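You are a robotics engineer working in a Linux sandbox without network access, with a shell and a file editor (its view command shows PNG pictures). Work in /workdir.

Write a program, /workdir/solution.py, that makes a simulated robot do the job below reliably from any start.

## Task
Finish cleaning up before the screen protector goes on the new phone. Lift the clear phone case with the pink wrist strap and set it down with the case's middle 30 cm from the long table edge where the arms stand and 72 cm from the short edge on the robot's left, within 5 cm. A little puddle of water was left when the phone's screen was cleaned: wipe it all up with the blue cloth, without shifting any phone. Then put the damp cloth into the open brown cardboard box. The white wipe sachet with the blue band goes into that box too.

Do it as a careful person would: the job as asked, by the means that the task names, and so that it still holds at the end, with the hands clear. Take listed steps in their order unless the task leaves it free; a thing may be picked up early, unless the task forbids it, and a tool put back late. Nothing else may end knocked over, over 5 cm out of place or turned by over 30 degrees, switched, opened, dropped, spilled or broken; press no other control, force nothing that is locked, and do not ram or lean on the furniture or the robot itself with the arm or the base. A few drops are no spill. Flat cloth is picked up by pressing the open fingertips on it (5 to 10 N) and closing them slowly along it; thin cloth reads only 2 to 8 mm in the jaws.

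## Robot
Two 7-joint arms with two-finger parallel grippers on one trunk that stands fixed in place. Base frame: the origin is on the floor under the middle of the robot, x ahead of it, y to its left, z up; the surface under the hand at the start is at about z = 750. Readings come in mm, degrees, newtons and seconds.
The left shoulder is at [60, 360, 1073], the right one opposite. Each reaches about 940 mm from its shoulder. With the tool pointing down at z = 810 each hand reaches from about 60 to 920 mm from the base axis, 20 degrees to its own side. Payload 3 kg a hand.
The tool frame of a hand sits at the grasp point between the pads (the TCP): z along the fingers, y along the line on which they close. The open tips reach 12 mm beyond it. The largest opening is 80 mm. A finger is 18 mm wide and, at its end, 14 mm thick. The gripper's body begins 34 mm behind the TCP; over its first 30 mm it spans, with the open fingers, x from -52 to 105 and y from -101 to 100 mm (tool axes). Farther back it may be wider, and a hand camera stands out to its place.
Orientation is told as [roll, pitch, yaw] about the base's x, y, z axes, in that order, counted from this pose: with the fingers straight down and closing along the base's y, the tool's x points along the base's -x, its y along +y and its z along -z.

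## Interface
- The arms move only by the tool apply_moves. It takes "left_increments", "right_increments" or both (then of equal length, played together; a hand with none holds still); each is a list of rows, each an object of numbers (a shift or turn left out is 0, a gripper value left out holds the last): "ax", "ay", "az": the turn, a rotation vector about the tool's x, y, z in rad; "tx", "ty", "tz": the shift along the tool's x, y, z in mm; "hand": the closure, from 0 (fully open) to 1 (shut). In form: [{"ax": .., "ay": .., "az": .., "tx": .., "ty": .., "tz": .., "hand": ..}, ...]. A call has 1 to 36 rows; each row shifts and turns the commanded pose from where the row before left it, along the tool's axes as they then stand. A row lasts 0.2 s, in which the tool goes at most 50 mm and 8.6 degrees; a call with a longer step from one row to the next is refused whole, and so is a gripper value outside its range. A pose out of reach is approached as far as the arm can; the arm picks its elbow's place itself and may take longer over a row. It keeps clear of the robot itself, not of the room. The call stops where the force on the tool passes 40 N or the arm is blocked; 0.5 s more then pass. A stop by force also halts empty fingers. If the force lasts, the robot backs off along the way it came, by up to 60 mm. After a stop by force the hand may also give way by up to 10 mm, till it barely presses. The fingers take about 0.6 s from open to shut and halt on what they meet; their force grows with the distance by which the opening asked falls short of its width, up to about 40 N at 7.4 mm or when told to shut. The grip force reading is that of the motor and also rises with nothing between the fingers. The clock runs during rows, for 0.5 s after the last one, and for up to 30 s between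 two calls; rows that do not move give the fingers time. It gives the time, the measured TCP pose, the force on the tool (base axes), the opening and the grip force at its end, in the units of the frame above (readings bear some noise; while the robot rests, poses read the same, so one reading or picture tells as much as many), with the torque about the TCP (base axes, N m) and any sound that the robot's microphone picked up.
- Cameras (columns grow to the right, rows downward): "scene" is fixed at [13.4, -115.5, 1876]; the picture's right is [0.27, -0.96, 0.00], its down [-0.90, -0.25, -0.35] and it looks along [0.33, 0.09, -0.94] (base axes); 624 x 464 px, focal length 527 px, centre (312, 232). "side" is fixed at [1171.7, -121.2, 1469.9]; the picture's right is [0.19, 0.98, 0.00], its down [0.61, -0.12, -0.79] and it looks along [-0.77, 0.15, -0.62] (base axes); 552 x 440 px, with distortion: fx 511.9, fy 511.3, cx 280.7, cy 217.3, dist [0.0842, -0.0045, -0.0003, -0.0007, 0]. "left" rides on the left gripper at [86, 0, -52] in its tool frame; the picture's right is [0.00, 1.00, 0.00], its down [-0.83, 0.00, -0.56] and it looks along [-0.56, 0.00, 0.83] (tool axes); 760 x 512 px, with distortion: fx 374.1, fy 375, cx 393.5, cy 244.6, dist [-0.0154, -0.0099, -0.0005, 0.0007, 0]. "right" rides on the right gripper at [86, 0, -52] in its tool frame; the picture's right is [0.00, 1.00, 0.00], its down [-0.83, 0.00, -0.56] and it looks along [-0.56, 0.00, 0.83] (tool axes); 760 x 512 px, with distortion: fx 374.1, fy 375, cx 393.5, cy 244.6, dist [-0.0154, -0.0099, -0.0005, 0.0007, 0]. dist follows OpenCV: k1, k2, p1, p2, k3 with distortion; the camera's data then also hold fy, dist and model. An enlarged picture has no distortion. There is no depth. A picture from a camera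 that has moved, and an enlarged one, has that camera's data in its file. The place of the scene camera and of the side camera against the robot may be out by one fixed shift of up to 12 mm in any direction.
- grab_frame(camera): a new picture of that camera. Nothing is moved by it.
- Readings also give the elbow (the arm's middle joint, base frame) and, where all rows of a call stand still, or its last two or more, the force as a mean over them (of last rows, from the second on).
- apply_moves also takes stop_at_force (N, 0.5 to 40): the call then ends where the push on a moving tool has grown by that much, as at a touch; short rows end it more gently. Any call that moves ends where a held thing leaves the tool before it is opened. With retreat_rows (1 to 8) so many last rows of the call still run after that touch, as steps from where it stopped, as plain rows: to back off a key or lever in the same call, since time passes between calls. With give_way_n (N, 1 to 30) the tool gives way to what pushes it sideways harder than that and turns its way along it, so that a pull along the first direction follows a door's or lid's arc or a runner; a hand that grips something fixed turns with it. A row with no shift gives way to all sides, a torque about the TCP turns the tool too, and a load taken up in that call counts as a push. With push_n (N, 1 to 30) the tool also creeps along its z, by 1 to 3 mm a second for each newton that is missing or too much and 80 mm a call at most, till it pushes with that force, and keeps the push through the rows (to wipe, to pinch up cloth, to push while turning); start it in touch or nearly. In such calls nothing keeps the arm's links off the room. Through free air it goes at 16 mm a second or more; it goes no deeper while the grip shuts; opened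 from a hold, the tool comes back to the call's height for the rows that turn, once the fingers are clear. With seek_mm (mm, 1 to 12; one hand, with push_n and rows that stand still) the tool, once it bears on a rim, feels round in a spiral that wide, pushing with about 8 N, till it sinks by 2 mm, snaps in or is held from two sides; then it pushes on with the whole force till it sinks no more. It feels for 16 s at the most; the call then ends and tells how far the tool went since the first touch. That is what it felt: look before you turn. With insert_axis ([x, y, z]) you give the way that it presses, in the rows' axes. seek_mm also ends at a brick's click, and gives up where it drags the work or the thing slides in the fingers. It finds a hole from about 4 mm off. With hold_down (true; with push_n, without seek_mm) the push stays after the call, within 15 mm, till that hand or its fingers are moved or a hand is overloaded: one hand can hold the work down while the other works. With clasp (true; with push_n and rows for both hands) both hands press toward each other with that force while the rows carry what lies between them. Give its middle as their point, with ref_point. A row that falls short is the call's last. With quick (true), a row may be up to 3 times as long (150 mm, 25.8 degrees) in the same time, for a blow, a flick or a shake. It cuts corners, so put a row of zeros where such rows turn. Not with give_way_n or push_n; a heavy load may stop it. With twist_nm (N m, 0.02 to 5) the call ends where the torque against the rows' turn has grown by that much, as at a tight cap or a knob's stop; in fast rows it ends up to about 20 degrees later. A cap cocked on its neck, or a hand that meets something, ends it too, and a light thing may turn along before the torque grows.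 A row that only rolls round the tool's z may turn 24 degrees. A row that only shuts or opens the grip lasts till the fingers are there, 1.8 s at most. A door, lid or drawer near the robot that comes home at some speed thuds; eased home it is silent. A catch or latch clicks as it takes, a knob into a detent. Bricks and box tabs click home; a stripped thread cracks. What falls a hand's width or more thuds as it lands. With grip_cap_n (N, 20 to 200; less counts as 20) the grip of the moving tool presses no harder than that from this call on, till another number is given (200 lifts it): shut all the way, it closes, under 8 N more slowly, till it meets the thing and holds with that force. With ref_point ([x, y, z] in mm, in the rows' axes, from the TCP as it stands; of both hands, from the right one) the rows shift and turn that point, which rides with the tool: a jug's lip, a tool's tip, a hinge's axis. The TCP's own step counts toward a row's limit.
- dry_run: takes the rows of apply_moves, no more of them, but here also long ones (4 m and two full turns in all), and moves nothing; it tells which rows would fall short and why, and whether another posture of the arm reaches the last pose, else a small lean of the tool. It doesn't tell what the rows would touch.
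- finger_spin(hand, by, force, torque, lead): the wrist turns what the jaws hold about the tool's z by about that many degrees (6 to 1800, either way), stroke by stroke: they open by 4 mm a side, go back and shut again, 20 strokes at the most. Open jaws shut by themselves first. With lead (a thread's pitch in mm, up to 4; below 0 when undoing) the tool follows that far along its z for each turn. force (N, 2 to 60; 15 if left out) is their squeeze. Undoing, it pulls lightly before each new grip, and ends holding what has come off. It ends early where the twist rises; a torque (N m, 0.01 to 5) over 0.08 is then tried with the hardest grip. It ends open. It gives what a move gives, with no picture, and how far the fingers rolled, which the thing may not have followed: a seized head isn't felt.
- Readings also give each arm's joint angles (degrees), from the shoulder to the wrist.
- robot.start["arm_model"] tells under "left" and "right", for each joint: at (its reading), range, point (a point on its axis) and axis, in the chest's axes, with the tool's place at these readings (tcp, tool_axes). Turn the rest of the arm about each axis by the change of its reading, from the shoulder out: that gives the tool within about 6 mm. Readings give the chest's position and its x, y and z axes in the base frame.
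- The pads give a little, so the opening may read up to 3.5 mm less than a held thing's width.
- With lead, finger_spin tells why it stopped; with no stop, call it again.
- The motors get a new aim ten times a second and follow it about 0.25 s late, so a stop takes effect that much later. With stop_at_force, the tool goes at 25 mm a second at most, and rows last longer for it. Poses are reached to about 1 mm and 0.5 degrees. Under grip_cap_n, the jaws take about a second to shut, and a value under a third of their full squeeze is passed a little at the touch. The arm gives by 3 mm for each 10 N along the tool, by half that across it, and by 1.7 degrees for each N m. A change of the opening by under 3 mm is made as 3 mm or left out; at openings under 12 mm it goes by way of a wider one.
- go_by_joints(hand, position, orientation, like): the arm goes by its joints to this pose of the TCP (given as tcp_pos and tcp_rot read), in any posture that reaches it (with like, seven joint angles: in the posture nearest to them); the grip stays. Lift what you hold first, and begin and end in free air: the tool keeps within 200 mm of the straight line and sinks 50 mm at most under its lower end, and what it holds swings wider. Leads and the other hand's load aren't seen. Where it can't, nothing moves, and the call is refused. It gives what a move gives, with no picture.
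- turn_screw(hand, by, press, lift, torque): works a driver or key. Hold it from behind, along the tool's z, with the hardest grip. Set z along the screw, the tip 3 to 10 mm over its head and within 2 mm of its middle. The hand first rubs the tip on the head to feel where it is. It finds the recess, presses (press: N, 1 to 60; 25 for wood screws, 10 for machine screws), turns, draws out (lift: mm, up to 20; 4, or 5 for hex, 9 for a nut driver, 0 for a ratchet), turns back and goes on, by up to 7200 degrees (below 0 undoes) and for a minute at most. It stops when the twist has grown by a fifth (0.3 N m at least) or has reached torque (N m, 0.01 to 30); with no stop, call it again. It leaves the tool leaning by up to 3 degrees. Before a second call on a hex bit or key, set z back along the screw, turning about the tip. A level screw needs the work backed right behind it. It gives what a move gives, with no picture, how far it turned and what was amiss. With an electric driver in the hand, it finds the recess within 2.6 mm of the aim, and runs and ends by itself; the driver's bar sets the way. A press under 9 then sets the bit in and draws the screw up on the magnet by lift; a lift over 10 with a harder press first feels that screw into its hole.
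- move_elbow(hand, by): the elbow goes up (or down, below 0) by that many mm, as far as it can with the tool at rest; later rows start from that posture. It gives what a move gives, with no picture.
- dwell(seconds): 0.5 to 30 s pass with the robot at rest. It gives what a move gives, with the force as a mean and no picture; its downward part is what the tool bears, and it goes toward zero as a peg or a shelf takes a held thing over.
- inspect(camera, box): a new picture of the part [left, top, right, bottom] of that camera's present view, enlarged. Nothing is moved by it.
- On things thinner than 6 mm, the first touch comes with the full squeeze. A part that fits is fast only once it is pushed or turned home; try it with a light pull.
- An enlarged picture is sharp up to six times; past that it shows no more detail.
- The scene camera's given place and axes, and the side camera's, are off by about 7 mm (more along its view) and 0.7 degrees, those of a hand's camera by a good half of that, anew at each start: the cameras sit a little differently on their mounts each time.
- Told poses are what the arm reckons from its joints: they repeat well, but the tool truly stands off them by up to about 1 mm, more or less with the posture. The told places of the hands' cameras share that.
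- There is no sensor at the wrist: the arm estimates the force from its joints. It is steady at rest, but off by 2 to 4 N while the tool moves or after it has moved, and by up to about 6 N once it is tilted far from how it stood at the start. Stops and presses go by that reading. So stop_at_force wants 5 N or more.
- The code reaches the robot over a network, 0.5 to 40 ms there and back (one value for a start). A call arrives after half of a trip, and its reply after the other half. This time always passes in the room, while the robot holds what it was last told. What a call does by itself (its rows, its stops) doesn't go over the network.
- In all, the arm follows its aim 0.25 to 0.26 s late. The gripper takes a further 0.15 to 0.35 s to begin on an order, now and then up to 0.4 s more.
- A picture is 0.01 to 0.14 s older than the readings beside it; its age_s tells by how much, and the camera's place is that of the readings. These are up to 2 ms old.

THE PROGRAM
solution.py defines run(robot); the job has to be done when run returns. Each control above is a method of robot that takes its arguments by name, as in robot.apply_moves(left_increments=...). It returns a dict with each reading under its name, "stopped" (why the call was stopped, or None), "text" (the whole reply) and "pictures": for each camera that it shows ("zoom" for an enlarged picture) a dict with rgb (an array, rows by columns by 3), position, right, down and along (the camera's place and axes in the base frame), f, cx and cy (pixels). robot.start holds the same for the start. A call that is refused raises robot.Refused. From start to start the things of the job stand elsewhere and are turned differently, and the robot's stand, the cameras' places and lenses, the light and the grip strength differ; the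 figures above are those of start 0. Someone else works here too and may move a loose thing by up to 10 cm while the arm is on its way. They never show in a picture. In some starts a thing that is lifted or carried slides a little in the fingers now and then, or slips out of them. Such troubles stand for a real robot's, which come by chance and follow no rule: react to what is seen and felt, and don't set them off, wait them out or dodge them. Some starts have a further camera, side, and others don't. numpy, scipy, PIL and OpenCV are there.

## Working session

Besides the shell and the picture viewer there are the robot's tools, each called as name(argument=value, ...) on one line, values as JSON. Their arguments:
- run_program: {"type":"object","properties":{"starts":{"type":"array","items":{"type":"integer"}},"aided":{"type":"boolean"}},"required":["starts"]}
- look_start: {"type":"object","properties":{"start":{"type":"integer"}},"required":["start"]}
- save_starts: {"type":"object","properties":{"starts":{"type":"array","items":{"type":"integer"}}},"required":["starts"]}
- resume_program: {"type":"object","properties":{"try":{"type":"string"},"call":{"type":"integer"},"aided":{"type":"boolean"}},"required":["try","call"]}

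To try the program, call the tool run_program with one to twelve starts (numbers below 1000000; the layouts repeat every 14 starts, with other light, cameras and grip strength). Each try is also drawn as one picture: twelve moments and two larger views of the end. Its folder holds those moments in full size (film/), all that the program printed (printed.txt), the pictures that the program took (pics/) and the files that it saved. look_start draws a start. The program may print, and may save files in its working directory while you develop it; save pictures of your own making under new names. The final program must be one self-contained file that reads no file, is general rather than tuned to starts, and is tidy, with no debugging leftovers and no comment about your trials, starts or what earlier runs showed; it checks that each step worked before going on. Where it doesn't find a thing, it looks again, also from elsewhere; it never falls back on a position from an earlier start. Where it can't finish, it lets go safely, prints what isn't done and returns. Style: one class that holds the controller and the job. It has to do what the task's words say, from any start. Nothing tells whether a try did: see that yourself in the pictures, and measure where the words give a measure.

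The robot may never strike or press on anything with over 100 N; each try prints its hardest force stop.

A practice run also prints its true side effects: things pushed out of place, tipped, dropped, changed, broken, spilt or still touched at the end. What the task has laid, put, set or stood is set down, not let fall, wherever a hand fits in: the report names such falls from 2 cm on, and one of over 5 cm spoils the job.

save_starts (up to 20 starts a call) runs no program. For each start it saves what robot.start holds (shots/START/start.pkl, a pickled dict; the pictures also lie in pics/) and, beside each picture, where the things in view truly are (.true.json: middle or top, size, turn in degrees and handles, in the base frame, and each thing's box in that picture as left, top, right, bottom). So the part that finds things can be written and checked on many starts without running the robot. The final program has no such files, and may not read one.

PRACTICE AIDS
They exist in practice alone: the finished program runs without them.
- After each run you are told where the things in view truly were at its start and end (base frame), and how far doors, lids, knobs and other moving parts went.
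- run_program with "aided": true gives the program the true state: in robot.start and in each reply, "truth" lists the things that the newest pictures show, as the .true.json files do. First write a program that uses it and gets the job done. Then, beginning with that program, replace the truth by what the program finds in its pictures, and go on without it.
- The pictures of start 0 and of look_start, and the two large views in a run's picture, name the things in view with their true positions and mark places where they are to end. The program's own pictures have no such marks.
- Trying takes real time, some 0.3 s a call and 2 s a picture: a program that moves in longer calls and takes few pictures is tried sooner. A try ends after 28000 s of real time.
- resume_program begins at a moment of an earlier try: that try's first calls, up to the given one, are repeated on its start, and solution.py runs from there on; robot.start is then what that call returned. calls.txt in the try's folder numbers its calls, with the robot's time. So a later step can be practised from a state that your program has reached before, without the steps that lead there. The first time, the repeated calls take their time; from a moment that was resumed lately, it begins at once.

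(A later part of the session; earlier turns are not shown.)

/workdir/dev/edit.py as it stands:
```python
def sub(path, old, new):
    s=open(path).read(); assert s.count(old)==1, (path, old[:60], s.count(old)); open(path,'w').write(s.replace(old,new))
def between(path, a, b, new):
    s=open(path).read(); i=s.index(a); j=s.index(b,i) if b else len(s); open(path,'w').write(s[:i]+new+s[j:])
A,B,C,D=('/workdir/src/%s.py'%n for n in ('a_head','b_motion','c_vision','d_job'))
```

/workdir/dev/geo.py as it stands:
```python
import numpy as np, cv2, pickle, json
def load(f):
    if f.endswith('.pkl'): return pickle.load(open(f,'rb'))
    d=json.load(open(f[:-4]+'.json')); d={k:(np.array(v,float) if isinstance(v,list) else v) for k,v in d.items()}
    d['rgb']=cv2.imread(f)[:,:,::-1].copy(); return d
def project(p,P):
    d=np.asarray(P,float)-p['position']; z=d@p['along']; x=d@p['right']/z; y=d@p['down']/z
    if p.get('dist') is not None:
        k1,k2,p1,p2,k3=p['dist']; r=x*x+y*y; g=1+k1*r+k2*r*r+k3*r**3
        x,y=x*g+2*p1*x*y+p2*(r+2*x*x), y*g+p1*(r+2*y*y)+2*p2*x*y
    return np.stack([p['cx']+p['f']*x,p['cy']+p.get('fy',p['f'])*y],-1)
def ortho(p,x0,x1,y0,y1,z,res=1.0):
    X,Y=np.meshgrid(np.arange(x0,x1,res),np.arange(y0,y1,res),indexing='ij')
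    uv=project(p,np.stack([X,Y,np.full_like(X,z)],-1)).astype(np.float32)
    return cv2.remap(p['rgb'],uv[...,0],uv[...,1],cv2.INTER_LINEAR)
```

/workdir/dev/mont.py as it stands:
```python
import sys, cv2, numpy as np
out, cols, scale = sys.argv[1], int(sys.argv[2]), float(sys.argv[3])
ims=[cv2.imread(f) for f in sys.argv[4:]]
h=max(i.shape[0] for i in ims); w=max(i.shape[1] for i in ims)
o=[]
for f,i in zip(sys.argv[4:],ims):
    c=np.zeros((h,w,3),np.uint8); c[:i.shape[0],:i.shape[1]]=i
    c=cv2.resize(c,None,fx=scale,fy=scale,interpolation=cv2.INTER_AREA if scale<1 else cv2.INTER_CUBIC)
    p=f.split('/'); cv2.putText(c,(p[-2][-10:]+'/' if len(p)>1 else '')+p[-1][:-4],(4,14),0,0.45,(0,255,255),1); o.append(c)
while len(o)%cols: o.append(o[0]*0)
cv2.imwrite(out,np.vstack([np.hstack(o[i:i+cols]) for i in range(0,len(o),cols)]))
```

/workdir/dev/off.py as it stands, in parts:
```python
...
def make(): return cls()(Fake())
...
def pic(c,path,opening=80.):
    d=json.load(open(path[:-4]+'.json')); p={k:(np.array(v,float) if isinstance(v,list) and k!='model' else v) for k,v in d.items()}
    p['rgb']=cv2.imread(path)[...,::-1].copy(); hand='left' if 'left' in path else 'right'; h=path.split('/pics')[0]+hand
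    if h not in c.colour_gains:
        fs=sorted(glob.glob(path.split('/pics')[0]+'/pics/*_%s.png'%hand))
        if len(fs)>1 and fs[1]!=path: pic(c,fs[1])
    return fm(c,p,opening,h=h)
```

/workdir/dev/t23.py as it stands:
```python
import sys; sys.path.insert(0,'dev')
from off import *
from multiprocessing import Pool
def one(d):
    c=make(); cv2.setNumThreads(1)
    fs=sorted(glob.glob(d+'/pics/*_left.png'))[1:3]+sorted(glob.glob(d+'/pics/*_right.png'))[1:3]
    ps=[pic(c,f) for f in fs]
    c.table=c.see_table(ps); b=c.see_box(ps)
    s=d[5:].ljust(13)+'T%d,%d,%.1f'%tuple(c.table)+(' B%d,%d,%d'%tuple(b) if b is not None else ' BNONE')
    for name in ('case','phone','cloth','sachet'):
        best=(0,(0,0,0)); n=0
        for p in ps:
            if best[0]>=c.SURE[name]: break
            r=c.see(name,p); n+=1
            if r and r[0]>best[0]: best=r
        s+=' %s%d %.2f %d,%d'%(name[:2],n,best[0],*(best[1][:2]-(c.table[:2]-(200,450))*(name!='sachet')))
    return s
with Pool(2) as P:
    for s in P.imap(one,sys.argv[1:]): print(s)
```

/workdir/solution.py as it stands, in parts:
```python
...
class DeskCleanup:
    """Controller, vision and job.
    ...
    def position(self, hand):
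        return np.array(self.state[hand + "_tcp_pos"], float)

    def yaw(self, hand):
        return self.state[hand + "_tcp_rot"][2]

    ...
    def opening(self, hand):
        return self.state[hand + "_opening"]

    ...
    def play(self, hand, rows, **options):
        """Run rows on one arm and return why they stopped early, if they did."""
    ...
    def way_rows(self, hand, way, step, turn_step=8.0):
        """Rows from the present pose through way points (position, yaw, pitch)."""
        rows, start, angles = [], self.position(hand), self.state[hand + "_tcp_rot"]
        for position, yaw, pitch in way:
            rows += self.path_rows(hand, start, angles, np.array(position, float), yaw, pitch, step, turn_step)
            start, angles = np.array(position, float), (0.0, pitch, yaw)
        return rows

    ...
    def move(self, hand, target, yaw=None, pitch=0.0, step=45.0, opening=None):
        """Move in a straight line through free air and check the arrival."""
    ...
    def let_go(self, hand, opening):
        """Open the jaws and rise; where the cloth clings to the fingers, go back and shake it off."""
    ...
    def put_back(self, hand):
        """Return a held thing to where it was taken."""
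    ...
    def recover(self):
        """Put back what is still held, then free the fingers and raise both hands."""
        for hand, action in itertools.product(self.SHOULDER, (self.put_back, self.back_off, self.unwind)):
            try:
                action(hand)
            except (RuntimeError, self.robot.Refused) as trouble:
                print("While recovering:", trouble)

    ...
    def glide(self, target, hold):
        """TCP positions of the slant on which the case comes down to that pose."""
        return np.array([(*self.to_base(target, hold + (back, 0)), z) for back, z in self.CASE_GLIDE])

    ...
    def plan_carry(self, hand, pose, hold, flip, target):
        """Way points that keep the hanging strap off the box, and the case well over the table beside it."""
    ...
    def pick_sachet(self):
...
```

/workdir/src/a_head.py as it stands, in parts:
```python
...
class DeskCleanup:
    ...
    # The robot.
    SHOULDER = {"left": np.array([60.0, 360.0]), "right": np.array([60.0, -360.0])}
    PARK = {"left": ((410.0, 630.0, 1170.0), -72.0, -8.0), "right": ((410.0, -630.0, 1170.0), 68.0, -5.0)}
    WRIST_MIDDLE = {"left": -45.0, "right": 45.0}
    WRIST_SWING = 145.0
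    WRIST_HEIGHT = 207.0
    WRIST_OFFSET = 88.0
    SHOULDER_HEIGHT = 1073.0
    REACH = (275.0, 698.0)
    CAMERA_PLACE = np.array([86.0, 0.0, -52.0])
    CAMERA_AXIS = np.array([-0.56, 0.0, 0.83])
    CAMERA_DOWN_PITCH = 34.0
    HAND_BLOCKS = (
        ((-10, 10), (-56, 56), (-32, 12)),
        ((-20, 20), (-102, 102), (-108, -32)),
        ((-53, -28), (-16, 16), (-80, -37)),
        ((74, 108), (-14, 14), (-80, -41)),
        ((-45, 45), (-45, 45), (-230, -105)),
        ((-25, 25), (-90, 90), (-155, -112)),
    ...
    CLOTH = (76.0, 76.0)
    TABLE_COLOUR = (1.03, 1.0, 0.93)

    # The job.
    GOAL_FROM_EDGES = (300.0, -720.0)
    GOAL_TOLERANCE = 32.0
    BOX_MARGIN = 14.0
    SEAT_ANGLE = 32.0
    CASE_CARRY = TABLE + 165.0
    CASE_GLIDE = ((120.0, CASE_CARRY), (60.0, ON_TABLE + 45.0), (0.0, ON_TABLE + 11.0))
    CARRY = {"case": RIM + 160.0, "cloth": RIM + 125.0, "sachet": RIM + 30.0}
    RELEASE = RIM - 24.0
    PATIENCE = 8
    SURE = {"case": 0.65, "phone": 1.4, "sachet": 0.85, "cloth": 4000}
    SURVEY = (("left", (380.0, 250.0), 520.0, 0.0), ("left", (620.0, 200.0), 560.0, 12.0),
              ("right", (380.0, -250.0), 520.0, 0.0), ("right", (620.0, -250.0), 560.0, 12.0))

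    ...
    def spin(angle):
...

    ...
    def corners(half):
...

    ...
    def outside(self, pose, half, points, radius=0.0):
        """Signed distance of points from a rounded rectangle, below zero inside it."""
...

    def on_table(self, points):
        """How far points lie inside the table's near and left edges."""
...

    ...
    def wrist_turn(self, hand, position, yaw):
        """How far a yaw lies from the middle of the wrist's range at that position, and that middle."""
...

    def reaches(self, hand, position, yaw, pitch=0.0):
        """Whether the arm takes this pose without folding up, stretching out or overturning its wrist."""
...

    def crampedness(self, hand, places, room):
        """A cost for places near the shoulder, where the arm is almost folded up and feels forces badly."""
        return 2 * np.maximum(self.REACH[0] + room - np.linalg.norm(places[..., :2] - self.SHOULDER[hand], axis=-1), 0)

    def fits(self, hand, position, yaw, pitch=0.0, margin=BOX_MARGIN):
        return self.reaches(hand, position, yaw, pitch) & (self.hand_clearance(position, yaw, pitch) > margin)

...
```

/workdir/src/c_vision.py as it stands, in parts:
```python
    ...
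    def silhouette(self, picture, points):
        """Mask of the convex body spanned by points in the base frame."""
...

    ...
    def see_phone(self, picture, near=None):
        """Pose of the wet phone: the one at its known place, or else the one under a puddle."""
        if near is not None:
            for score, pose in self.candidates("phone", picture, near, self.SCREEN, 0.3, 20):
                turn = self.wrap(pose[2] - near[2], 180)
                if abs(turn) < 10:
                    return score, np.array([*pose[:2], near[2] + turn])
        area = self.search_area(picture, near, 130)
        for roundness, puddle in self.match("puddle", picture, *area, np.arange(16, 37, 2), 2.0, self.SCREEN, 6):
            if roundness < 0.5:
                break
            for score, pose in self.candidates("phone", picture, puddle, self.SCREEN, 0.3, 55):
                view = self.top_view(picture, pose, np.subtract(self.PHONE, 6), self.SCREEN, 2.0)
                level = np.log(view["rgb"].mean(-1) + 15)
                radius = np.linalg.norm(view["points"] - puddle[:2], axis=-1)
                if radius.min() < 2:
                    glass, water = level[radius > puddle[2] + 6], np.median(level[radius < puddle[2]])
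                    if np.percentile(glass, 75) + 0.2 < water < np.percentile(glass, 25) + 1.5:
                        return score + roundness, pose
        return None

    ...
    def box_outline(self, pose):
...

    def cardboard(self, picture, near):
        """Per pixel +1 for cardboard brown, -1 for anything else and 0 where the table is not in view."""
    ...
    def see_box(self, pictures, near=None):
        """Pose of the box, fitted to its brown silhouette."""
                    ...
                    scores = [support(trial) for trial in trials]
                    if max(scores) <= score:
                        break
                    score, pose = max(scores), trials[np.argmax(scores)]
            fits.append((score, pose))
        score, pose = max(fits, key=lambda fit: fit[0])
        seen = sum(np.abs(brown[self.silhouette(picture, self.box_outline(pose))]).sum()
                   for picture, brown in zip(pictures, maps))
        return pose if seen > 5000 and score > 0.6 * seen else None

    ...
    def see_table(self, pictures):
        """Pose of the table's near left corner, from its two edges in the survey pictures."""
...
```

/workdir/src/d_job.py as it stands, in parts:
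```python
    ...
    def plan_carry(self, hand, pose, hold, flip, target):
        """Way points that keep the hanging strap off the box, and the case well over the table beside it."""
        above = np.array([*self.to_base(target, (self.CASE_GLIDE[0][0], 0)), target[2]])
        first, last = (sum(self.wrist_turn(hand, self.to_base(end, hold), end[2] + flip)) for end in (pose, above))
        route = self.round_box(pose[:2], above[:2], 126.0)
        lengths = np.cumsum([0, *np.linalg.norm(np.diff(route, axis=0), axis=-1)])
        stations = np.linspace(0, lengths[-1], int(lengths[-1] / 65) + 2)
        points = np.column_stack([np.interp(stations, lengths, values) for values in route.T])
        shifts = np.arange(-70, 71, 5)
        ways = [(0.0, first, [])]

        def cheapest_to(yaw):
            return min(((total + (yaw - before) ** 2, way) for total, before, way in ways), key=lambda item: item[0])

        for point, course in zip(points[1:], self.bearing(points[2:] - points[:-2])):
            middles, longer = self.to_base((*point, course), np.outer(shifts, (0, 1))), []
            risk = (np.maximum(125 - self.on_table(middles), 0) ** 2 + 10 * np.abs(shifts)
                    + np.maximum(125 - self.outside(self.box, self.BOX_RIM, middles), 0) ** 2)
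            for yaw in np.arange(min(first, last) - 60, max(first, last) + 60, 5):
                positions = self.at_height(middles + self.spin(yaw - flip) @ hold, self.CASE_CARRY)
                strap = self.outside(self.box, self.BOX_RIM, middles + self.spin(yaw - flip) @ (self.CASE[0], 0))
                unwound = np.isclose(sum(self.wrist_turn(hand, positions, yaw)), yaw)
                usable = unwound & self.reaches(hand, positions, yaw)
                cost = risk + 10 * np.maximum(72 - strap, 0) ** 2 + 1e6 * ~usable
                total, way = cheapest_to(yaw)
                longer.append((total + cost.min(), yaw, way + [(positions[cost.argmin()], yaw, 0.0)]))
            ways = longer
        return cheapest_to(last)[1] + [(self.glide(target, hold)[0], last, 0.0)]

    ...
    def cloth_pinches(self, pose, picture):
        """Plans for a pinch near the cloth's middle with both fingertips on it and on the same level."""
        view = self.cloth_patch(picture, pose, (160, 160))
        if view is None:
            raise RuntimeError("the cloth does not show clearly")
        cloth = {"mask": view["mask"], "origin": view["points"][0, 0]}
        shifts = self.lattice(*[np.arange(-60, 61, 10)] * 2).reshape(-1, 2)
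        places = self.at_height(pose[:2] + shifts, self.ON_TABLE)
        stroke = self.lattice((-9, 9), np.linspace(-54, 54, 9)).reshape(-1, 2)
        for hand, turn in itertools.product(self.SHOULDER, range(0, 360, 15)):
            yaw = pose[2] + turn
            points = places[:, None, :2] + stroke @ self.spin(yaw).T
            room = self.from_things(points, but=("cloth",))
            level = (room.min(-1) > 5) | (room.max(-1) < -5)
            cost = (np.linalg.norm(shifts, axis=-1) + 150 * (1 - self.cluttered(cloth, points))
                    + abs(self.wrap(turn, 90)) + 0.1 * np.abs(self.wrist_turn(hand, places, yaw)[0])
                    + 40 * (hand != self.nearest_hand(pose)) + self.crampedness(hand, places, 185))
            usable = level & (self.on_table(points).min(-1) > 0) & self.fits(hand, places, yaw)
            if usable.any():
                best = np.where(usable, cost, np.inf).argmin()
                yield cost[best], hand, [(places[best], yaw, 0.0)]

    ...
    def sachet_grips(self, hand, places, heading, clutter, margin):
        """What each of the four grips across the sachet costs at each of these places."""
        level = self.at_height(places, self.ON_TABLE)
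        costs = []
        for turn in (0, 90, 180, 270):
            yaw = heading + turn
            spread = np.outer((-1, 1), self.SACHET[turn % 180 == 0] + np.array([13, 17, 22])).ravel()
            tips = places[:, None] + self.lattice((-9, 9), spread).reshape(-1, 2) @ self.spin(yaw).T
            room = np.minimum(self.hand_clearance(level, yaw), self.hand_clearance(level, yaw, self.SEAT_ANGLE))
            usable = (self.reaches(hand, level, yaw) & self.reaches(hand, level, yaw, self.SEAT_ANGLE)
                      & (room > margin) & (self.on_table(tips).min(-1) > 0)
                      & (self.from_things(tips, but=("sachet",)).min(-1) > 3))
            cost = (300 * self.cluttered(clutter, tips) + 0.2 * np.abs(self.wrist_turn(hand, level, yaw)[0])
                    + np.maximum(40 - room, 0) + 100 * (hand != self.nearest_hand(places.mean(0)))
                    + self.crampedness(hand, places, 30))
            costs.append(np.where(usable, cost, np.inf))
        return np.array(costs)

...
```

View /workdir/view/m1.png

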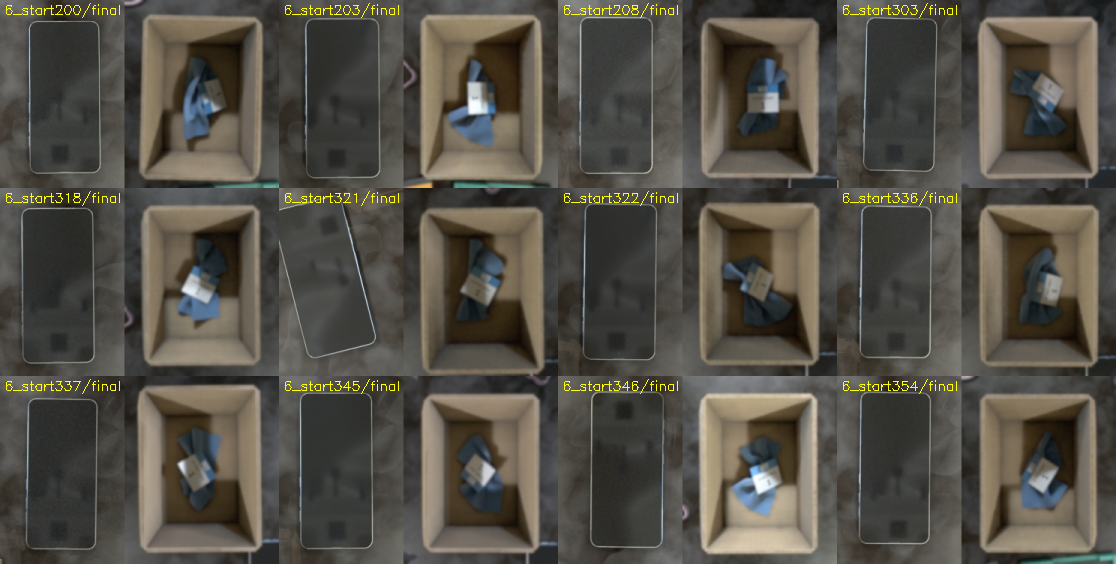

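```bash
cd /workdir; ls runs/036_start321/pics/*.png | sed 's/.*\///' | tr '\n' ' '; echo; grep -e see_box -e hover_over -e plan_sweep -e workable runs/036_start318/trace.txt | cut -c1-120; grep -A2 'does not reach' runs/036_start203/trace.txt | cut -c1-330 | head -3; python3 dev/t23.py runs/036_start336
```

```text
000_left.png 000_right.png 000_scene.png 000_side.png 003_left.png 006_left.png 010_right.png 012_right.png 015_right.png 019_left.png 022_left.png 027_left.png 054_right.png 057_right.png 062_left.png 063_zoom.png 066_left.png 073_right.png 094_right.png 095_zoom.png 113_right.png 114_zoom.png 118_right.png 119_zoom.png 121_left.png 129_right.png 131_right.png 133_right.png 138_right.png 147_left.png 155_right.png 157_right.png 161_left.png 162_zoom.png 
14 see_box -> [513.0, -98.0, -5.5] was None
17 see_box -> [510.0, -94.0, -5.0] was [513.0, -98.0, -5.5]
115 workable ('right', '([394.1, 267.8, 762.0],91.2,0.0)', '([394.1, 267.8, 762.0],91.2,0.0)')
156 plan_sweep -> (315.0,n=15) x -63..46
211 see_box -> [524.0, -111.0, -2.5] was [510.0, -94.0, -5.0]
213 hover_over_box -> None [510.0, -94.0, -5.0]
223 see_box -> [518.0, -103.0, -1.5] was [510.0, -94.0, -5.0]
230 workable ('left', '((277.3,90.8,762.0),350.0,0.0)', '((277.3,90.8,910.0),350.0,0.0)')
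251 see_box -> None was [518.0, -103.0, -1.5]
251 hover_over_box -> None [518.0, -103.0, -1.5]
269 see_box -> [519.0, -104.0, -2.0] was [518.0, -103.0, -1.5]
298 ! move RuntimeError('the right hand does not reach its aim') 
     at [606.4, -31.5, 1071.8] [-0.6, 30.2, 114.3] aim ((604.4,-26.7,1089.3),117.7,34.0,45.0,80.0) J [164, -60, -90, 89, -81, 112, -46]  by 18.0 mm and 5.0 degrees)
right joints allow a turn about the tool's z of: [160.0, -160.0]
036_start336 T201,444,-0.2 BNONE ca1 0.78 571,333 ph1 1.53 398,149 cl1 5993.00 344,316 sa1 0.92 285,-124
```

```bash
cd /workdir; cat > dev/t26.py <<'E'
import sys; sys.path.insert(0,'dev')
from off import *
c=make(); d='runs/036_start336'
fs=sorted(glob.glob(d+'/pics/*_left.png'))[1:3]+sorted(glob.glob(d+'/pics/*_right.png'))[1:3]
ps=[pic(c,f) for f in fs]; c.table=c.see_table(ps); print(c.colour_gains)
t=[]
for p in ps:
    m=c.cardboard(p,None); sil=c.silhouette(p,c.box_outline(np.array([573,-20,90.])))
    im=np.clip(p['rgb']*1.3,0,255).astype(np.uint8)[...,::-1].copy(); im2=cv2.cvtColor(np.uint8(127+127*m),cv2.COLOR_GRAY2BGR)
    cv2.drawContours(im2,cv2.findContours(np.uint8(sil),0,1)[0],-1,(0,0,255),2); print(m[sil].sum(),np.abs(m[sil]).sum())
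    t.append(np.vstack([im,im2]))
cv2.imwrite('view/m1.png',cv2.resize(np.hstack(t),None,fx=0.42,fy=0.42,interpolation=cv2.INTER_AREA))
E
python3 dev/t26.py; python3 dev/mont.py view/m2.png 2 0.6 runs/036_start321/pics/{094_right,113_right,118_right,161_left}.png
```

```text
{'runs/036_start336left': array([1.        , 1.07380635, 1.14317848]), 'runs/036_start336right': array([1.        , 1.02367175, 1.09714274])}
8631.963 9238.494
28553.79 29752.56
-3260.651 9547.071
8120.3555 27796.824
```

View /workdir/view/m1.png

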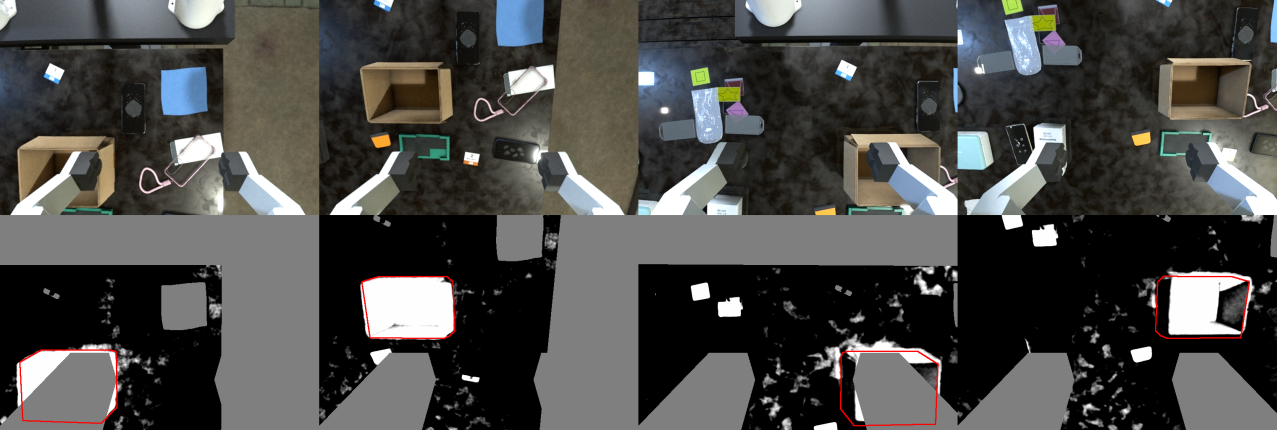

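View /workdir/view/m2.png

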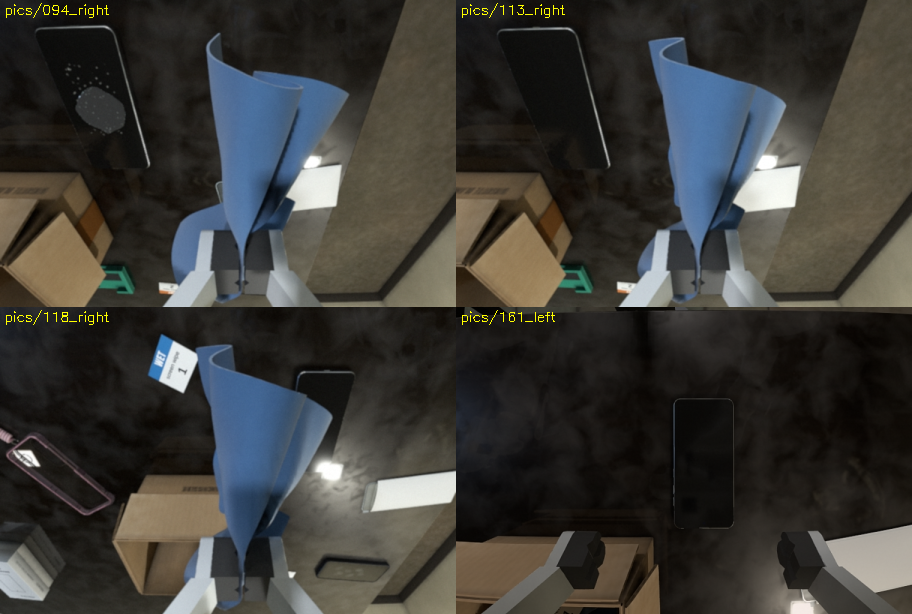

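```bash
cd /workdir; cat > dev/t27.py <<'E'
import sys; sys.path.insert(0,'dev')
from off import *
c=make(); d='runs/036_start318'; c.table=np.array([252.8,403.4,0])
for f in sorted(glob.glob(d+'/pics/*_left.png')+glob.glob(d+'/pics/*_right.png'))[2:24]:
    p=pic(c,f); b=c.see_box([p],np.array([513,-101,-5.]))
    print(f[-13:-4],np.round(p['position']).astype(int),b,end='; ')
c.table=np.array([252,448.,0]); p=pic(c,'runs/036_start321/pics/118_right.png',2.2); print(c.see_phone(p,np.array([447.4,145.2,-0.6])))
for r in sorted(glob.glob('runs/036_start*')):
    fs=sorted(glob.glob(r+'/water2.pkl'))
    pc,ph=pickle.load(open(fs[0],'rb')); c.table=np.array([200,450.,0]); x=c.see_phone(pc,ph+(60,30,0)); print(r[-3:],x and (round(x[0],2),np.round(x[1][:2]-ph[:2])),end=' ')
E
python3 dev/t27.py; cat runs/036_start318/trace.txt | sed -n 4,24p | cut -c1-120
```

```text
/003_left [ 379  250 1272] [ 518. -103.   -6.]; /006_left [ 505  199 1298] [ 515.  -100.    -5.5]; 010_right [ 378 -249 1270] [509. -94.  -3.]; 012_right [ 502 -251 1298] [510. -95.  -5.]; 014_right [ 511  -96 1180] [510. -94.  -5.]; /018_left [ 626  286 1043] None; /021_left [ 625  288 1041] None; /026_left [566 284 887] [514. -85.  -6.]; 053_right [ 527 -309 1039] [522.  -89.   -5.5]; 056_right [ 526 -306 1040] None; /061_left [ 454  101 1041] [ 521.  -117.   -12.5]; /064_left [ 396  269 1042] [ 521.  -111.    -2.5]; 072_right [396 182 911] None; 093_right [344 251 991] [ 5.06e+02 -9.60e+01 -5.00e-01]; 114_right [340 255 992] [ 5.07e+02 -9.60e+01 -5.00e-01]; /118_left [ 383  719 1209] [ 526. -113.   -3.]; 126_right [423 -85 977] [ 509.  -101.    -3.5]; 128_right [ 507  -94 1180] [515.  -99.   -1.5]; /132_left [ 277   93 1041] None; /136_left [193 105 841] None; 145_right [ 377 -714 1214] None; /154_left [ 369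   19 1171] [ 523. -103.   -1.]; (np.float32(0.9472836), array([442.4, 136.2, 165.8]))
200 (np.float32(1.69), array([0., 0.])) 203 (np.float32(1.6), array([-1., -1.])) 208 (np.float32(1.73), array([1., 0.])) 303 (np.float32(1.75), array([0., 0.])) 318 (np.float32(1.79), array([-1.,  1.])) 321 (np.float32(1.76), array([0., 0.])) 322 (np.float32(1.73), array([0., 0.])) 336 (np.float32(1.75), array([-1.,  1.])) 337 (np.float32(1.7), array([ 0., -1.])) 345 (np.float32(1.73), array([0., 0.])) 346 (np.float32(1.75), array([0., 0.])) 354 (np.float32(1.77), array([0., 0.])) 35 calibrate(left) -> pic err [2.0, 1.0]
35 find(case) -> ([622.3, 284.8, -43.4],pic)
35 plan_case (left,[45.0, -39.5],0,[528.7, -310.9, -150.0])
42 hover(left,case) -> [626.3, 282.8, -43.4]
51 touch_down -> 762.6 F[-0.1, 0.4, -0.1] z762.6
    J [9, 36, 4, 118, -5, 26, -26]
55 take(left,case) -> None open 1.1
78 touch_down -> 763.9 F[0.0, 1.7, 2.1] z763.9
98 calibrate(right) -> pic err [4.0, -3.0]
98 find(case) -> ([529.7, -309.9, -150.2],pic)
108 find(phone) -> ([451.3, 99.8, 0.0],pic)
110 find(cloth) -> ([394.1, 267.8, 1.2],pic)
115 workable ('right', '([394.1, 267.8, 762.0],91.2,0.0)', '([394.1, 267.8, 762.0],91.2,0.0)')
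122 hover(right,cloth) -> [393.2, 267.1, 1.1]
129 touch_down -> 763.6 F[1.2, -1.1, -0.2] z763.6
137 press -> None F[0.4, -1.7, 5.2] z763.5
    J [44, 56, 22, 83, -26, 46, -15]
148 take(right,cloth) -> None open 2.3
156 check_screen -> 2373mm2 [447.3, 104.8, 0.0] 
156 plan_sweep -> (315.0,n=15) x -63..46
171 touch_down -> 774.6 F[1.1, -0.3, 1.6] z774.6
```

```bash
cd /workdir; sed -n 17,36p runs/036_start318/calls.txt | tr '\n' ';'; cat > dev/e14.py <<'E'


def run(robot):
    c = DeskCleanup(robot)
    c.table = np.array([252.8, 403.4, -0.2]); c.box = np.array([510., -94, -5])
    c.colour_gains = {h: np.ones(3) for h in c.SHOULDER}
    pose = np.array([622.3, 284.8, -43.4]); hold = np.array([45., -39.5]); target = np.array([528.7, -310.9, -150.])
    c.places = {'case': pose}
    print(c.position('left'))
    way = c.plan_carry('left', pose, hold, 0, target)
    rows = c.way_rows('left', way, 28.0)
    def rep(tag):
        r = robot.grab_frame(camera='side') if 'side' in robot.start['pictures'] else robot.grab_frame(camera='scene')
        b = [t for t in r['truth'] if 'box' in t['name']]
        print(tag, np.round(c.position('left')), round(c.yaw('left')), [(t.get('middle'), t.get('turn')) for t in b])
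    for i in range(0, len(rows), 6):
        c.play('left', rows[i:i + 6]); rep(i)
    for p in c.glide(target, hold)[1:]:
        c.move('left', p, target[2], step=10.); rep('glide')
E
cat src/[a-z]_*.py dev/e14.py > solution.py; python3 -c "
import json; print(json.load(open('shots/318/pics/000_scene.true.json')))" | cut -c1-600
```

```text
17 35.1 s grab_frame;18 38.2 s dry_run;19 40.6 s apply_moves;20 42.1 s apply_moves;21 42.1 s grab_frame;22 44.5 s apply_moves;23 51.4 s apply_moves;24 52.1 s apply_moves;25 54.6 s apply_moves;26 56.0 s apply_moves;27 57.7 s apply_moves;28 65.4 s apply_moves;29 69.0 s apply_moves;30 72.3 s apply_moves;31 74.4 s apply_moves;32 78.2 s apply_moves;33 78.9 s apply_moves;34 80.3 s apply_moves;35 81.5 s dwell;36 82.8 s apply_moves;{'time_s': 0.0, 'things': [{'name': 'clear phone case', 'centre': [622.0, 284.0, 758.0], 'size': [85.0, 173.0, 11.0], 'yaw': -133.0, 'tilt': 2, 'foot_top_z': [750.0, 766.0], 'box': [115, 89, 197, 168]}, {'name': 'clear middle patch', 'top': [550.0, -320.0, 750.0], 'size': [200.0, 260.0], 'yaw': -90.0}, {'name': 'wet wipe sachet', 'centre': [277.0, 91.0, 751.0], 'size': [55.0, 50.0, 3.0], 'yaw': 80.0, 'tilt': 0, 'foot_top_z': [750.0, 753.0], 'box': [239, 272, 271, 300]}, {'name': 'open cardboard box', 'centre': [513.0, -101.0, 815.0], 'size': [245.0, 188.0, 130.0], 'yaw': 175.0, 'tilt': 0, 'foo
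```

```bash
cd /workdir; sed -i "s/(t.get('middle'), t.get('turn'))/(t.get('centre'), t.get('yaw'))/; s/r\['truth'\] if/(r['truth']['things'] if isinstance(r['truth'], dict) else r['truth']) if/" dev/e14.py; cat src/[a-z]_*.py dev/e14.py > solution.py
```

```text
(no output)
```

resume_program(try="036_start318", call=27, aided=true)

```text
start 318: the program ran to its end; ended at 79 s after 22 calls; force stops 0; side effects: clear case is still touched; picture: runs/037_start318/film.png
truly, at the start (base frame, mm): clear phone case middle [622.0, 284.0, 758.0], turned -133.0 degrees; clear middle patch top [550.0, -320.0, 750.0], turned -90.0 degrees; wet wipe sachet middle [277.0, 91.0, 751.0], turned 80.0 degrees; open cardboard box middle [513.0, -101.0, 815.0], turned 175.0 degrees; microfibre cloth middle [394.0, 268.0, 751.0], its own corners [[312.0, 338.0, 751.0], [324.0, 191.0, 751.0], [471.0, 199.0, 751.0], [459.0, 346.0, 751.0]], 100% lying open; paper sleeve middle [584.0, 319.0, 752.0]; screen protector middle [586.0, 304.0, 751.0], turned -170.0 degrees; backing film middle [590.0, 305.0, 751.0], turned -170.0 degrees; strap collar middle [697.0, 208.0, 756.0], turned to -0.8 degrees (shut -95.0, open 95.0); new phone middle [450.0, 100.0, 755.0], turned -90.0 degrees; wrist strap middle [693.0, 153.0, 754.0]
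truly, at the end (base frame, mm): clear phone case middle [530.0, -311.0, 762.0], turned 120.0 degrees; clear middle patch top [550.0, -320.0, 750.0], turned -90.0 degrees; wet wipe sachet middle [277.0, 91.0, 751.0], turned 80.0 degrees; open cardboard box middle [520.0, -105.0, 815.0], turned 179.0 degrees; microfibre cloth middle [394.0, 268.0, 751.0], its own corners [[312.0, 338.0, 751.0], [324.0, 191.0, 751.0], [471.0, 199.0, 751.0], [459.0, 346.0, 751.0]], 100% lying open; strap collar middle [440.0, -371.0, 765.0], turned to 23.7 degrees (shut -95.0, open 95.0); wrist strap middle [388.0, -389.0, 754.0]; card holder middle [511.0, -507.0, 752.0], turned -92.0 degrees; triangle card middle [469.0, -531.0, 751.0], turned -54.0 degrees; circle card middle [450.0, -553.0, 750.0], turned -90.0 degrees; trapezium card middle [386.0, -541.0, 750.0], turned -86.0 degrees; star card middle [409.0, -563.0, 751.0], turned -90.0 degrees; clear wrapper middle [483.0, -633.0, 752.0]; felt squeegee middle [809.0, -235.0, 753.0], turned -78.0 degrees; square card middle [350.0, -658.0, 750.0], turned -80.0 degrees; new phone middle [450.0, 100.0, 755.0], turned -90.0 degrees
truly, parts that move: strap collar turns from -95 (shut) to 95 (open) degrees: -0.8 at the start, -0.9 to 90.7 on the way, 23.7 at the end
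[628.1 225.9 915.3]
0 [531. 174. 913.] -62 [([513.0, -101.0, 815.0], 175.0)]
6 [432. 130. 913.] -85 [([513.0, -101.0, 815.0], 175.0)]
12 [343.  89. 912.] -100 [([513.0, -101.0, 815.0], 175.0)]
18 [281.  26. 912.] -110 [([513.0, -101.0, 815.0], 175.0)]
24 [268. -72. 912.] -120 [([513.0, -101.0, 815.0], 175.0)]
30 [ 262. -166.  911.] -129 [([513.0, -101.0, 815.0], 175.0)]
36 [ 286. -253.  912.] -139 [([520.0, -105.0, 815.0], 179.0)]
42 [ 329. -323.  911.] -146 [([520.0, -105.0, 815.0], 179.0)]
48 [ 364. -358.  912.] -150 [([520.0, -105.0, 815.0], 179.0)]
glide [ 419. -329.  807.] -150 [([520.0, -105.0, 815.0], 179.0)]
glide [ 470. -300.  774.] -150 [([520.0, -105.0, 815.0], 179.0)]
```

```bash
cd /workdir; cat > /tmp/e.py <<'E'
exec(open('dev/edit.py').read())
sub(D,'''                unwound = np.isclose(sum(self.wrist_turn(hand, positions, yaw)), yaw)
                usable = unwound & self.reaches(hand, positions, yaw)
                cost = risk + 10 * np.maximum(72 - strap, 0) ** 2 + 1e6 * ~usable
''','''                corners = middles[:, None] + self.corners(self.CASE) @ self.spin(yaw - flip).T
                body = self.outside(self.box, self.BOX_RIM, corners).min(-1)
                unwound = np.isclose(sum(self.wrist_turn(hand, positions, yaw)), yaw)
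                usable = unwound & self.reaches(hand, positions, yaw)
                cost = risk + 10 * np.maximum(np.maximum(72 - strap, 32 - body), 0) ** 2 + 1e6 * ~usable
''')
sub(D,'"""Way points that keep the hanging strap off the box, and the case well over the table beside it."""','"""Way points that keep the case and its hanging strap off the box, and well over the table beside it."""')
sub(A,'CASE_CARRY = TABLE + 165.0','CASE_CARRY = TABLE + 172.0')
sub(C,'''                if radius.min() < 2:
''','''                if radius.min() < 2 and score + roundness > 1.15:
''')
sub(C,'''        return pose if seen > 5000 and score > 0.6 * seen else None''','''        return pose if seen > 5000 and score > (0.6 if len(pictures) == 1 else 0.3) * seen else None''')
sub(D,'''self.crampedness(hand, places, 185))''','''self.crampedness(hand, places))''')
sub(D,'''self.crampedness(hand, places, 30))''','''self.crampedness(hand, places))''')
between(A,'    def crampedness(','    def fits(','''    def crampedness(self, hand, places):
        """A cost for places near the shoulder, where the arm is almost folded up and feels forces badly."""
        return 2 * np.maximum(self.EASY_REACH - np.linalg.norm(places[..., :2] - self.SHOULDER[hand], axis=-1), 0)

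''')
sub(A,'''    REACH = (275.0, 698.0)
''','''    REACH = (275.0, 698.0)
    EASY_REACH = 460.0
''')
E
python3 /tmp/e.py; cat > dev/t28.py <<'E'
import sys; sys.path.insert(0,'dev')
from off import *
c=make()
c.table = np.array([252.8, 403.4, -0.2]); c.box = np.array([510., -94, -5])
pose = np.array([622.3, 284.8, -43.4]); hold = np.array([45., -39.5]); target = np.array([528.7, -310.9, -150.])
way=c.plan_carry('left',pose,hold,0,target)
for p,yaw,_ in way:
    mid=p[:2]-c.spin(yaw)@hold; cs=mid+c.corners(c.CASE)@c.spin(yaw).T
    print(np.round(mid).astype(int),round(yaw),'body',round(c.outside(c.box,c.BOX_RIM,cs).min()),'edge',round(c.on_table(mid)),end=' | ')
E
python3 dev/t28.py; cut -c1-150 runs/036_start346/trace.txt | sed -n '/shows_in_box(cloth)/,$p'
```

```text
[571 249] -55 body 180 edge 153 | [520 214] -65 body 137 edge 189 | [468 178] -75 body 97 edge 216 | [414 146] -85 body 74 edge 162 | [363 110] -100 body 37 edge 111 | [334  54] -100 body 50 edge 83 | [331   4] -100 body 49 edge 80 | [326 -54] -100 body 43 edge 75 | [ 326 -116] -95 body 36 edge 75 | [ 320 -169] -95 body 37 edge 69 | [ 324 -216] -95 body 29 edge 73 | [ 354 -267] -115 body 44 edge 104 | [ 384 -324] -135 body 72 edge 134 | [ 425 -371] -150 body 125 edge 175 | 213 shows_in_box(cloth) -> True
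220 find(sachet) -> ([276.9, 89.0, 168.5],pic)
220 workable ('left', '((276.9,89.0,762.0),348.5,0.0)', '((276.9,89.0,910.0),348.5,0.0)')
225 hover(left,sachet) -> None
233 find(sachet) -> ([323.9, 116.0, 177.0],pic)
233 workable ('left', '((323.9,116.0,762.0),177.0,0.0)', '((323.9,116.0,910.0),177.0,0.0)')
240 hover(left,sachet) -> [320.9, 119.0, 177.0]
246 touch_down -> 762.4 F[-0.1, 0.6, 1.3] z762.4
247 stop: row 1 (left hand): the force on the tool passed its limit a 59.1 [-0.4, 0.1, -0.1] 762.4
247 ! take RuntimeError('the jaws missed the sachet') {'left': ([322.1, 117.8, 762.4], 59.1), 'right': ([410.6, -629.6, 1172.1], 80.1)}
258 find(sachet) -> ([322.9, 116.0, 177.0],pic)
258 workable ('left', '((322.9,116.0,762.0),177.0,0.0)', '((322.9,116.0,910.0),177.0,0.0)')
266 hover(left,sachet) -> [320.9, 119.0, 177.0]
271 touch_down -> 762.5 F[0.0, 1.5, 0.9] z762.5
    J [-48, 64, 69, 152, -96, 57, -82]
273 take(left,sachet) -> None open 54.0
278 ! play RuntimeError('the sachet slipped out of the fingers') {'left': ([313.5, 117.9, 780.0], 0.0), 'right': ([410.6, -629.6, 1172.1], 80.1)}
278 ! move RuntimeError('the sachet slipped out of the fingers') 
     at [313.5, 117.9, 780.0] [0.1, 32.1, 177.5] aim ((314.3,117.8,784.0)) J [-43, 56, 71, 163, -128, 70, -50] 
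292 has_fallen_in(sachet) -> False
293 find(sachet) -> ([323.5, 104.9, 177.0],pic)
293 workable ('left', '((323.5,104.9,762.0),177.0,0.0)', '((323.5,104.9,910.0),177.0,0.0)')
301 hover(left,sachet) -> [320.5, 107.9, 177.0]
307 touch_down -> 762.7 F[1.6, -0.1, 0.1] z762.7
    J [52, 18, -3, 159, 18, 3, -152]
309 take(left,sachet) -> None open 54.0
317 see_box -> None was [514.0, -97.0, -5.0]
    J [97, 48, -61, 102, 48, 61, -138]
317 hover_over_box -> None [514.0, -97.0, -5.0]
334 see_box -> [514.0, -97.0, -5.0] was [514.0, -97.0, -5.0]
334 shows_in_box(sachet) -> True
336 find(case) -> ([526.0, -312.7, -149.8],pic)
```

```bash
cd /workdir; cut -c1-130 runs/036_start337/trace.txt | sed -n '/shows_in_box(cloth)/,$p' | head -9; awk '$2>212 && $2<243' runs/036_start337/calls.txt | tr '\n' ';'; cat > dev/e15.py <<'E'


def run(robot):
    c = DeskCleanup(robot)
    c.table = np.array([200., 350, 0]); c.box = np.array([573., -120, 90])
    c.places = {'phone': np.array([399., 50, 0]), 'sachet': np.array([259., -184, 0])}
    c.colour_gains = {h: np.ones(3) for h in c.SHOULDER}
    c.camera_errors = {h: (0, 0) for h in c.SHOULDER}
    c.postures = {'left': [6.3, -15.5, 4.6, 123.2, 1.3, 72.3, 10.3], 'right': [9.8, 3.6, 4.7, 106.0, -0.3, 70.3, 14.6]}
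    for i in range(5):
        try:
            hand = c.pick_sachet()
            robot.inspect(camera=hand, box=[230, 280, 560, 500])
            for dx in (120, -120):
                c.move(hand, c.position(hand) + (dx, 0, 0), step=30.)
            c.state = robot.dwell(seconds=5)
            print('held', c.opening(hand), c.state[hand + '_grip_force'])
            c.put_back(hand); c.let_go(hand, 70.)
        except (RuntimeError, LookupError) as e:
            print(e); c.recover()
    print(''.join(l[:140].rstrip() + '\n' for l in open('trace.txt') if 'workable' in l or '! play' in l or 'J' in l))
E
cat src/[a-z]_*.py dev/trace.py dev/e15.py > solution.py
```

```text
215 shows_in_box(cloth) -> True
218 find(sachet) -> ([258.1, -185.0, 184.5],pic)
222 workable ('left', '((258.1,-185.0,762.0),274.5,0.0)', '((258.1,-185.0,910.0),274.5,0.0)')
229 hover(left,sachet) -> [258.1, -184.0, 183.0]
234 touch_down -> 762.4 F[-0.5, -1.2, 2.4] z762.4
    J [46, 39, 23, 117, -30, 29, 3]
236 take(left,sachet) -> None open 49.0
242 ! play RuntimeError('the sachet slipped out of the fingers') {'left': ([257.6, -186.5, 880.7], 0.7), 'right': ([410.8, -629.1,
242 ! move RuntimeError('the sachet slipped out of the fingers') 
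103 215.4 s apply_moves;104 215.4 s grab_frame;105 217.8 s apply_moves;106 217.8 s grab_frame;107 219.1 s apply_moves;108 222.2 s apply_moves;109 222.2 s dry_run;110 226.9 s apply_moves;111 228.6 s apply_moves;112 228.6 s grab_frame;113 230.5 s apply_moves;114 234.3 s apply_moves;115 236.2 s apply_moves;116 238.3 s apply_moves;117 239.6 s apply_moves;118 241.0 s apply_moves;119 242.5 s dwell;
```

resume_program(try="036_start337", call=106)

```text
start 337: the program ran to its end; ended at 348 s after 75 calls; force stops 0; side effects: none; picture: runs/038_start337/film.png
truly, at the start (base frame, mm): clear phone case middle [572.0, 234.0, 758.0], turned -133.0 degrees; clear middle patch top [500.0, -370.0, 750.0], turned -90.0 degrees; wet wipe sachet middle [259.0, -184.0, 751.0], turned 93.0 degrees; open cardboard box middle [573.0, -120.0, 815.0], turned -90.0 degrees; microfibre cloth middle [344.0, 218.0, 751.0], its own corners [[262.0, 288.0, 751.0], [274.0, 141.0, 751.0], [421.0, 149.0, 751.0], [409.0, 296.0, 751.0]], 100% lying open; strap collar middle [647.0, 158.0, 756.0], turned to -0.8 degrees (shut -95.0, open 95.0); new phone volume up key middle [448.0, 12.0, 756.0], slid to -0.0 (shut 0.0, open 1.0); new phone volume down key middle [433.0, 12.0, 756.0], slid to -0.0 (shut 0.0, open 1.0); wrist strap middle [643.0, 103.0, 754.0]; new phone power key middle [412.0, 12.0, 756.0], slid to -0.0 (shut 0.0, open 1.0); screen protector middle [536.0, 254.0, 751.0], turned -170.0 degrees; backing film middle [540.0, 255.0, 751.0], turned -170.0 degrees; felt squeegee middle [759.0, -285.0, 753.0], turned -78.0 degrees; paper sleeve middle [534.0, 269.0, 752.0]; blue phone middle [800.0, 225.0, 755.0], turned -9.0 degrees; silicone phone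 case middle [800.0, 225.0, 755.0], turned -9.0 degrees
truly, at the end (base frame, mm): clear phone case middle [493.0, -372.0, 756.0], turned -120.0 degrees; clear middle patch top [500.0, -370.0, 750.0], turned -90.0 degrees; wet wipe sachet middle [255.0, -186.0, 751.0], turned 93.0 degrees; open cardboard box middle [573.0, -120.0, 815.0], turned -90.0 degrees; microfibre cloth middle [572.0, -121.0, 769.0], its own corners [[567.0, -54.0, 757.0], [530.0, -180.0, 757.0], [580.0, -187.0, 757.0], [604.0, -88.0, 756.0]], 35% lying open; new phone middle [400.0, 50.0, 755.0], turned -90.0 degrees; circle card middle [400.0, -603.0, 750.0], turned -90.0 degrees; clear wrapper middle [433.0, -683.0, 752.0]; triangle card middle [419.0, -581.0, 751.0], turned -54.0 degrees; star card middle [359.0, -613.0, 751.0], turned -90.0 degrees; card holder middle [461.0, -557.0, 752.0], turned -92.0 degrees; trapezium card middle [336.0, -591.0, 750.0], turned -86.0 degrees; strap collar middle [590.0, -420.0, 756.0], turned to 0.1 degrees (shut -95.0, open 95.0)
truly, parts that move: strap collar turns from -95 (shut) to 95 (open) degrees: -0.8 at the start, -4.4 to 93.5 on the way, 0.1 at the end; new phone volume up key slides from 0 (shut) to 1 (open) mm: -0 at the start, -0 to -0 on the way, -0 at the end; new phone volume down key slides from 0 (shut) to 1 (open) mm: -0 at the start, -0 to -0 on the way, -0 at the end; new phone power key slides from 0 (shut) to 1 (open) mm: -0 at the start, -0 to -0 on the way, -0 at the end
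the sachet slipped out of the fingers
the sachet has been moved
the sachet has been moved
the sachet has been moved
the sachet has been moved
223 workable ('left', '((253.0,-181.0,762.0),274.5,0.0)', '((253.0,-181.0,910.0),274.5,0.0)')
    J [45, 39, 23, 118, -30, 29, 4]
243 ! play RuntimeError('the sachet slipped out of the fingers') {'left': ([254.0, -183.1, 874.0], 0.7), 'right': ([408.8, -631.1, 1168.7],
     at [254.0, -183.1, 874.0] [-0.1, 8.7, -87.2] aim ((253.0,-181.0,910.0),273.0) J [44, 28, 29, 114, -20, 52, -3]
261 workable ('left', '((249.0,-183.1,762.0),183.0,0.0)', '((249.0,-183.1,910.0),183.0,0.0)')
286 workable ('left', '((248.0,-184.1,762.0),183.0,0.0)', '((248.0,-184.1,910.0),183.0,0.0)')
311 workable ('left', '((248.0,-183.1,762.0),183.0,0.0)', '((248.0,-183.1,910.0),183.0,0.0)')
336 workable ('left', '((249.0,-183.1,762.0),183.0,0.0)', '((249.0,-183.1,910.0),183.0,0.0)')
```

```bash
cd /workdir; sed -i "s/    for i in range(5):/    c.mishaps = 0; c.camera_errors = {}\n    for i in range(6):/; s/print(e); c.recover()/print(e); c.recover(); c.mishaps = 1/" dev/e15.py; cat src/[a-z]_*.py dev/trace.py dev/e15.py > solution.py
```

```text
(no output)
```

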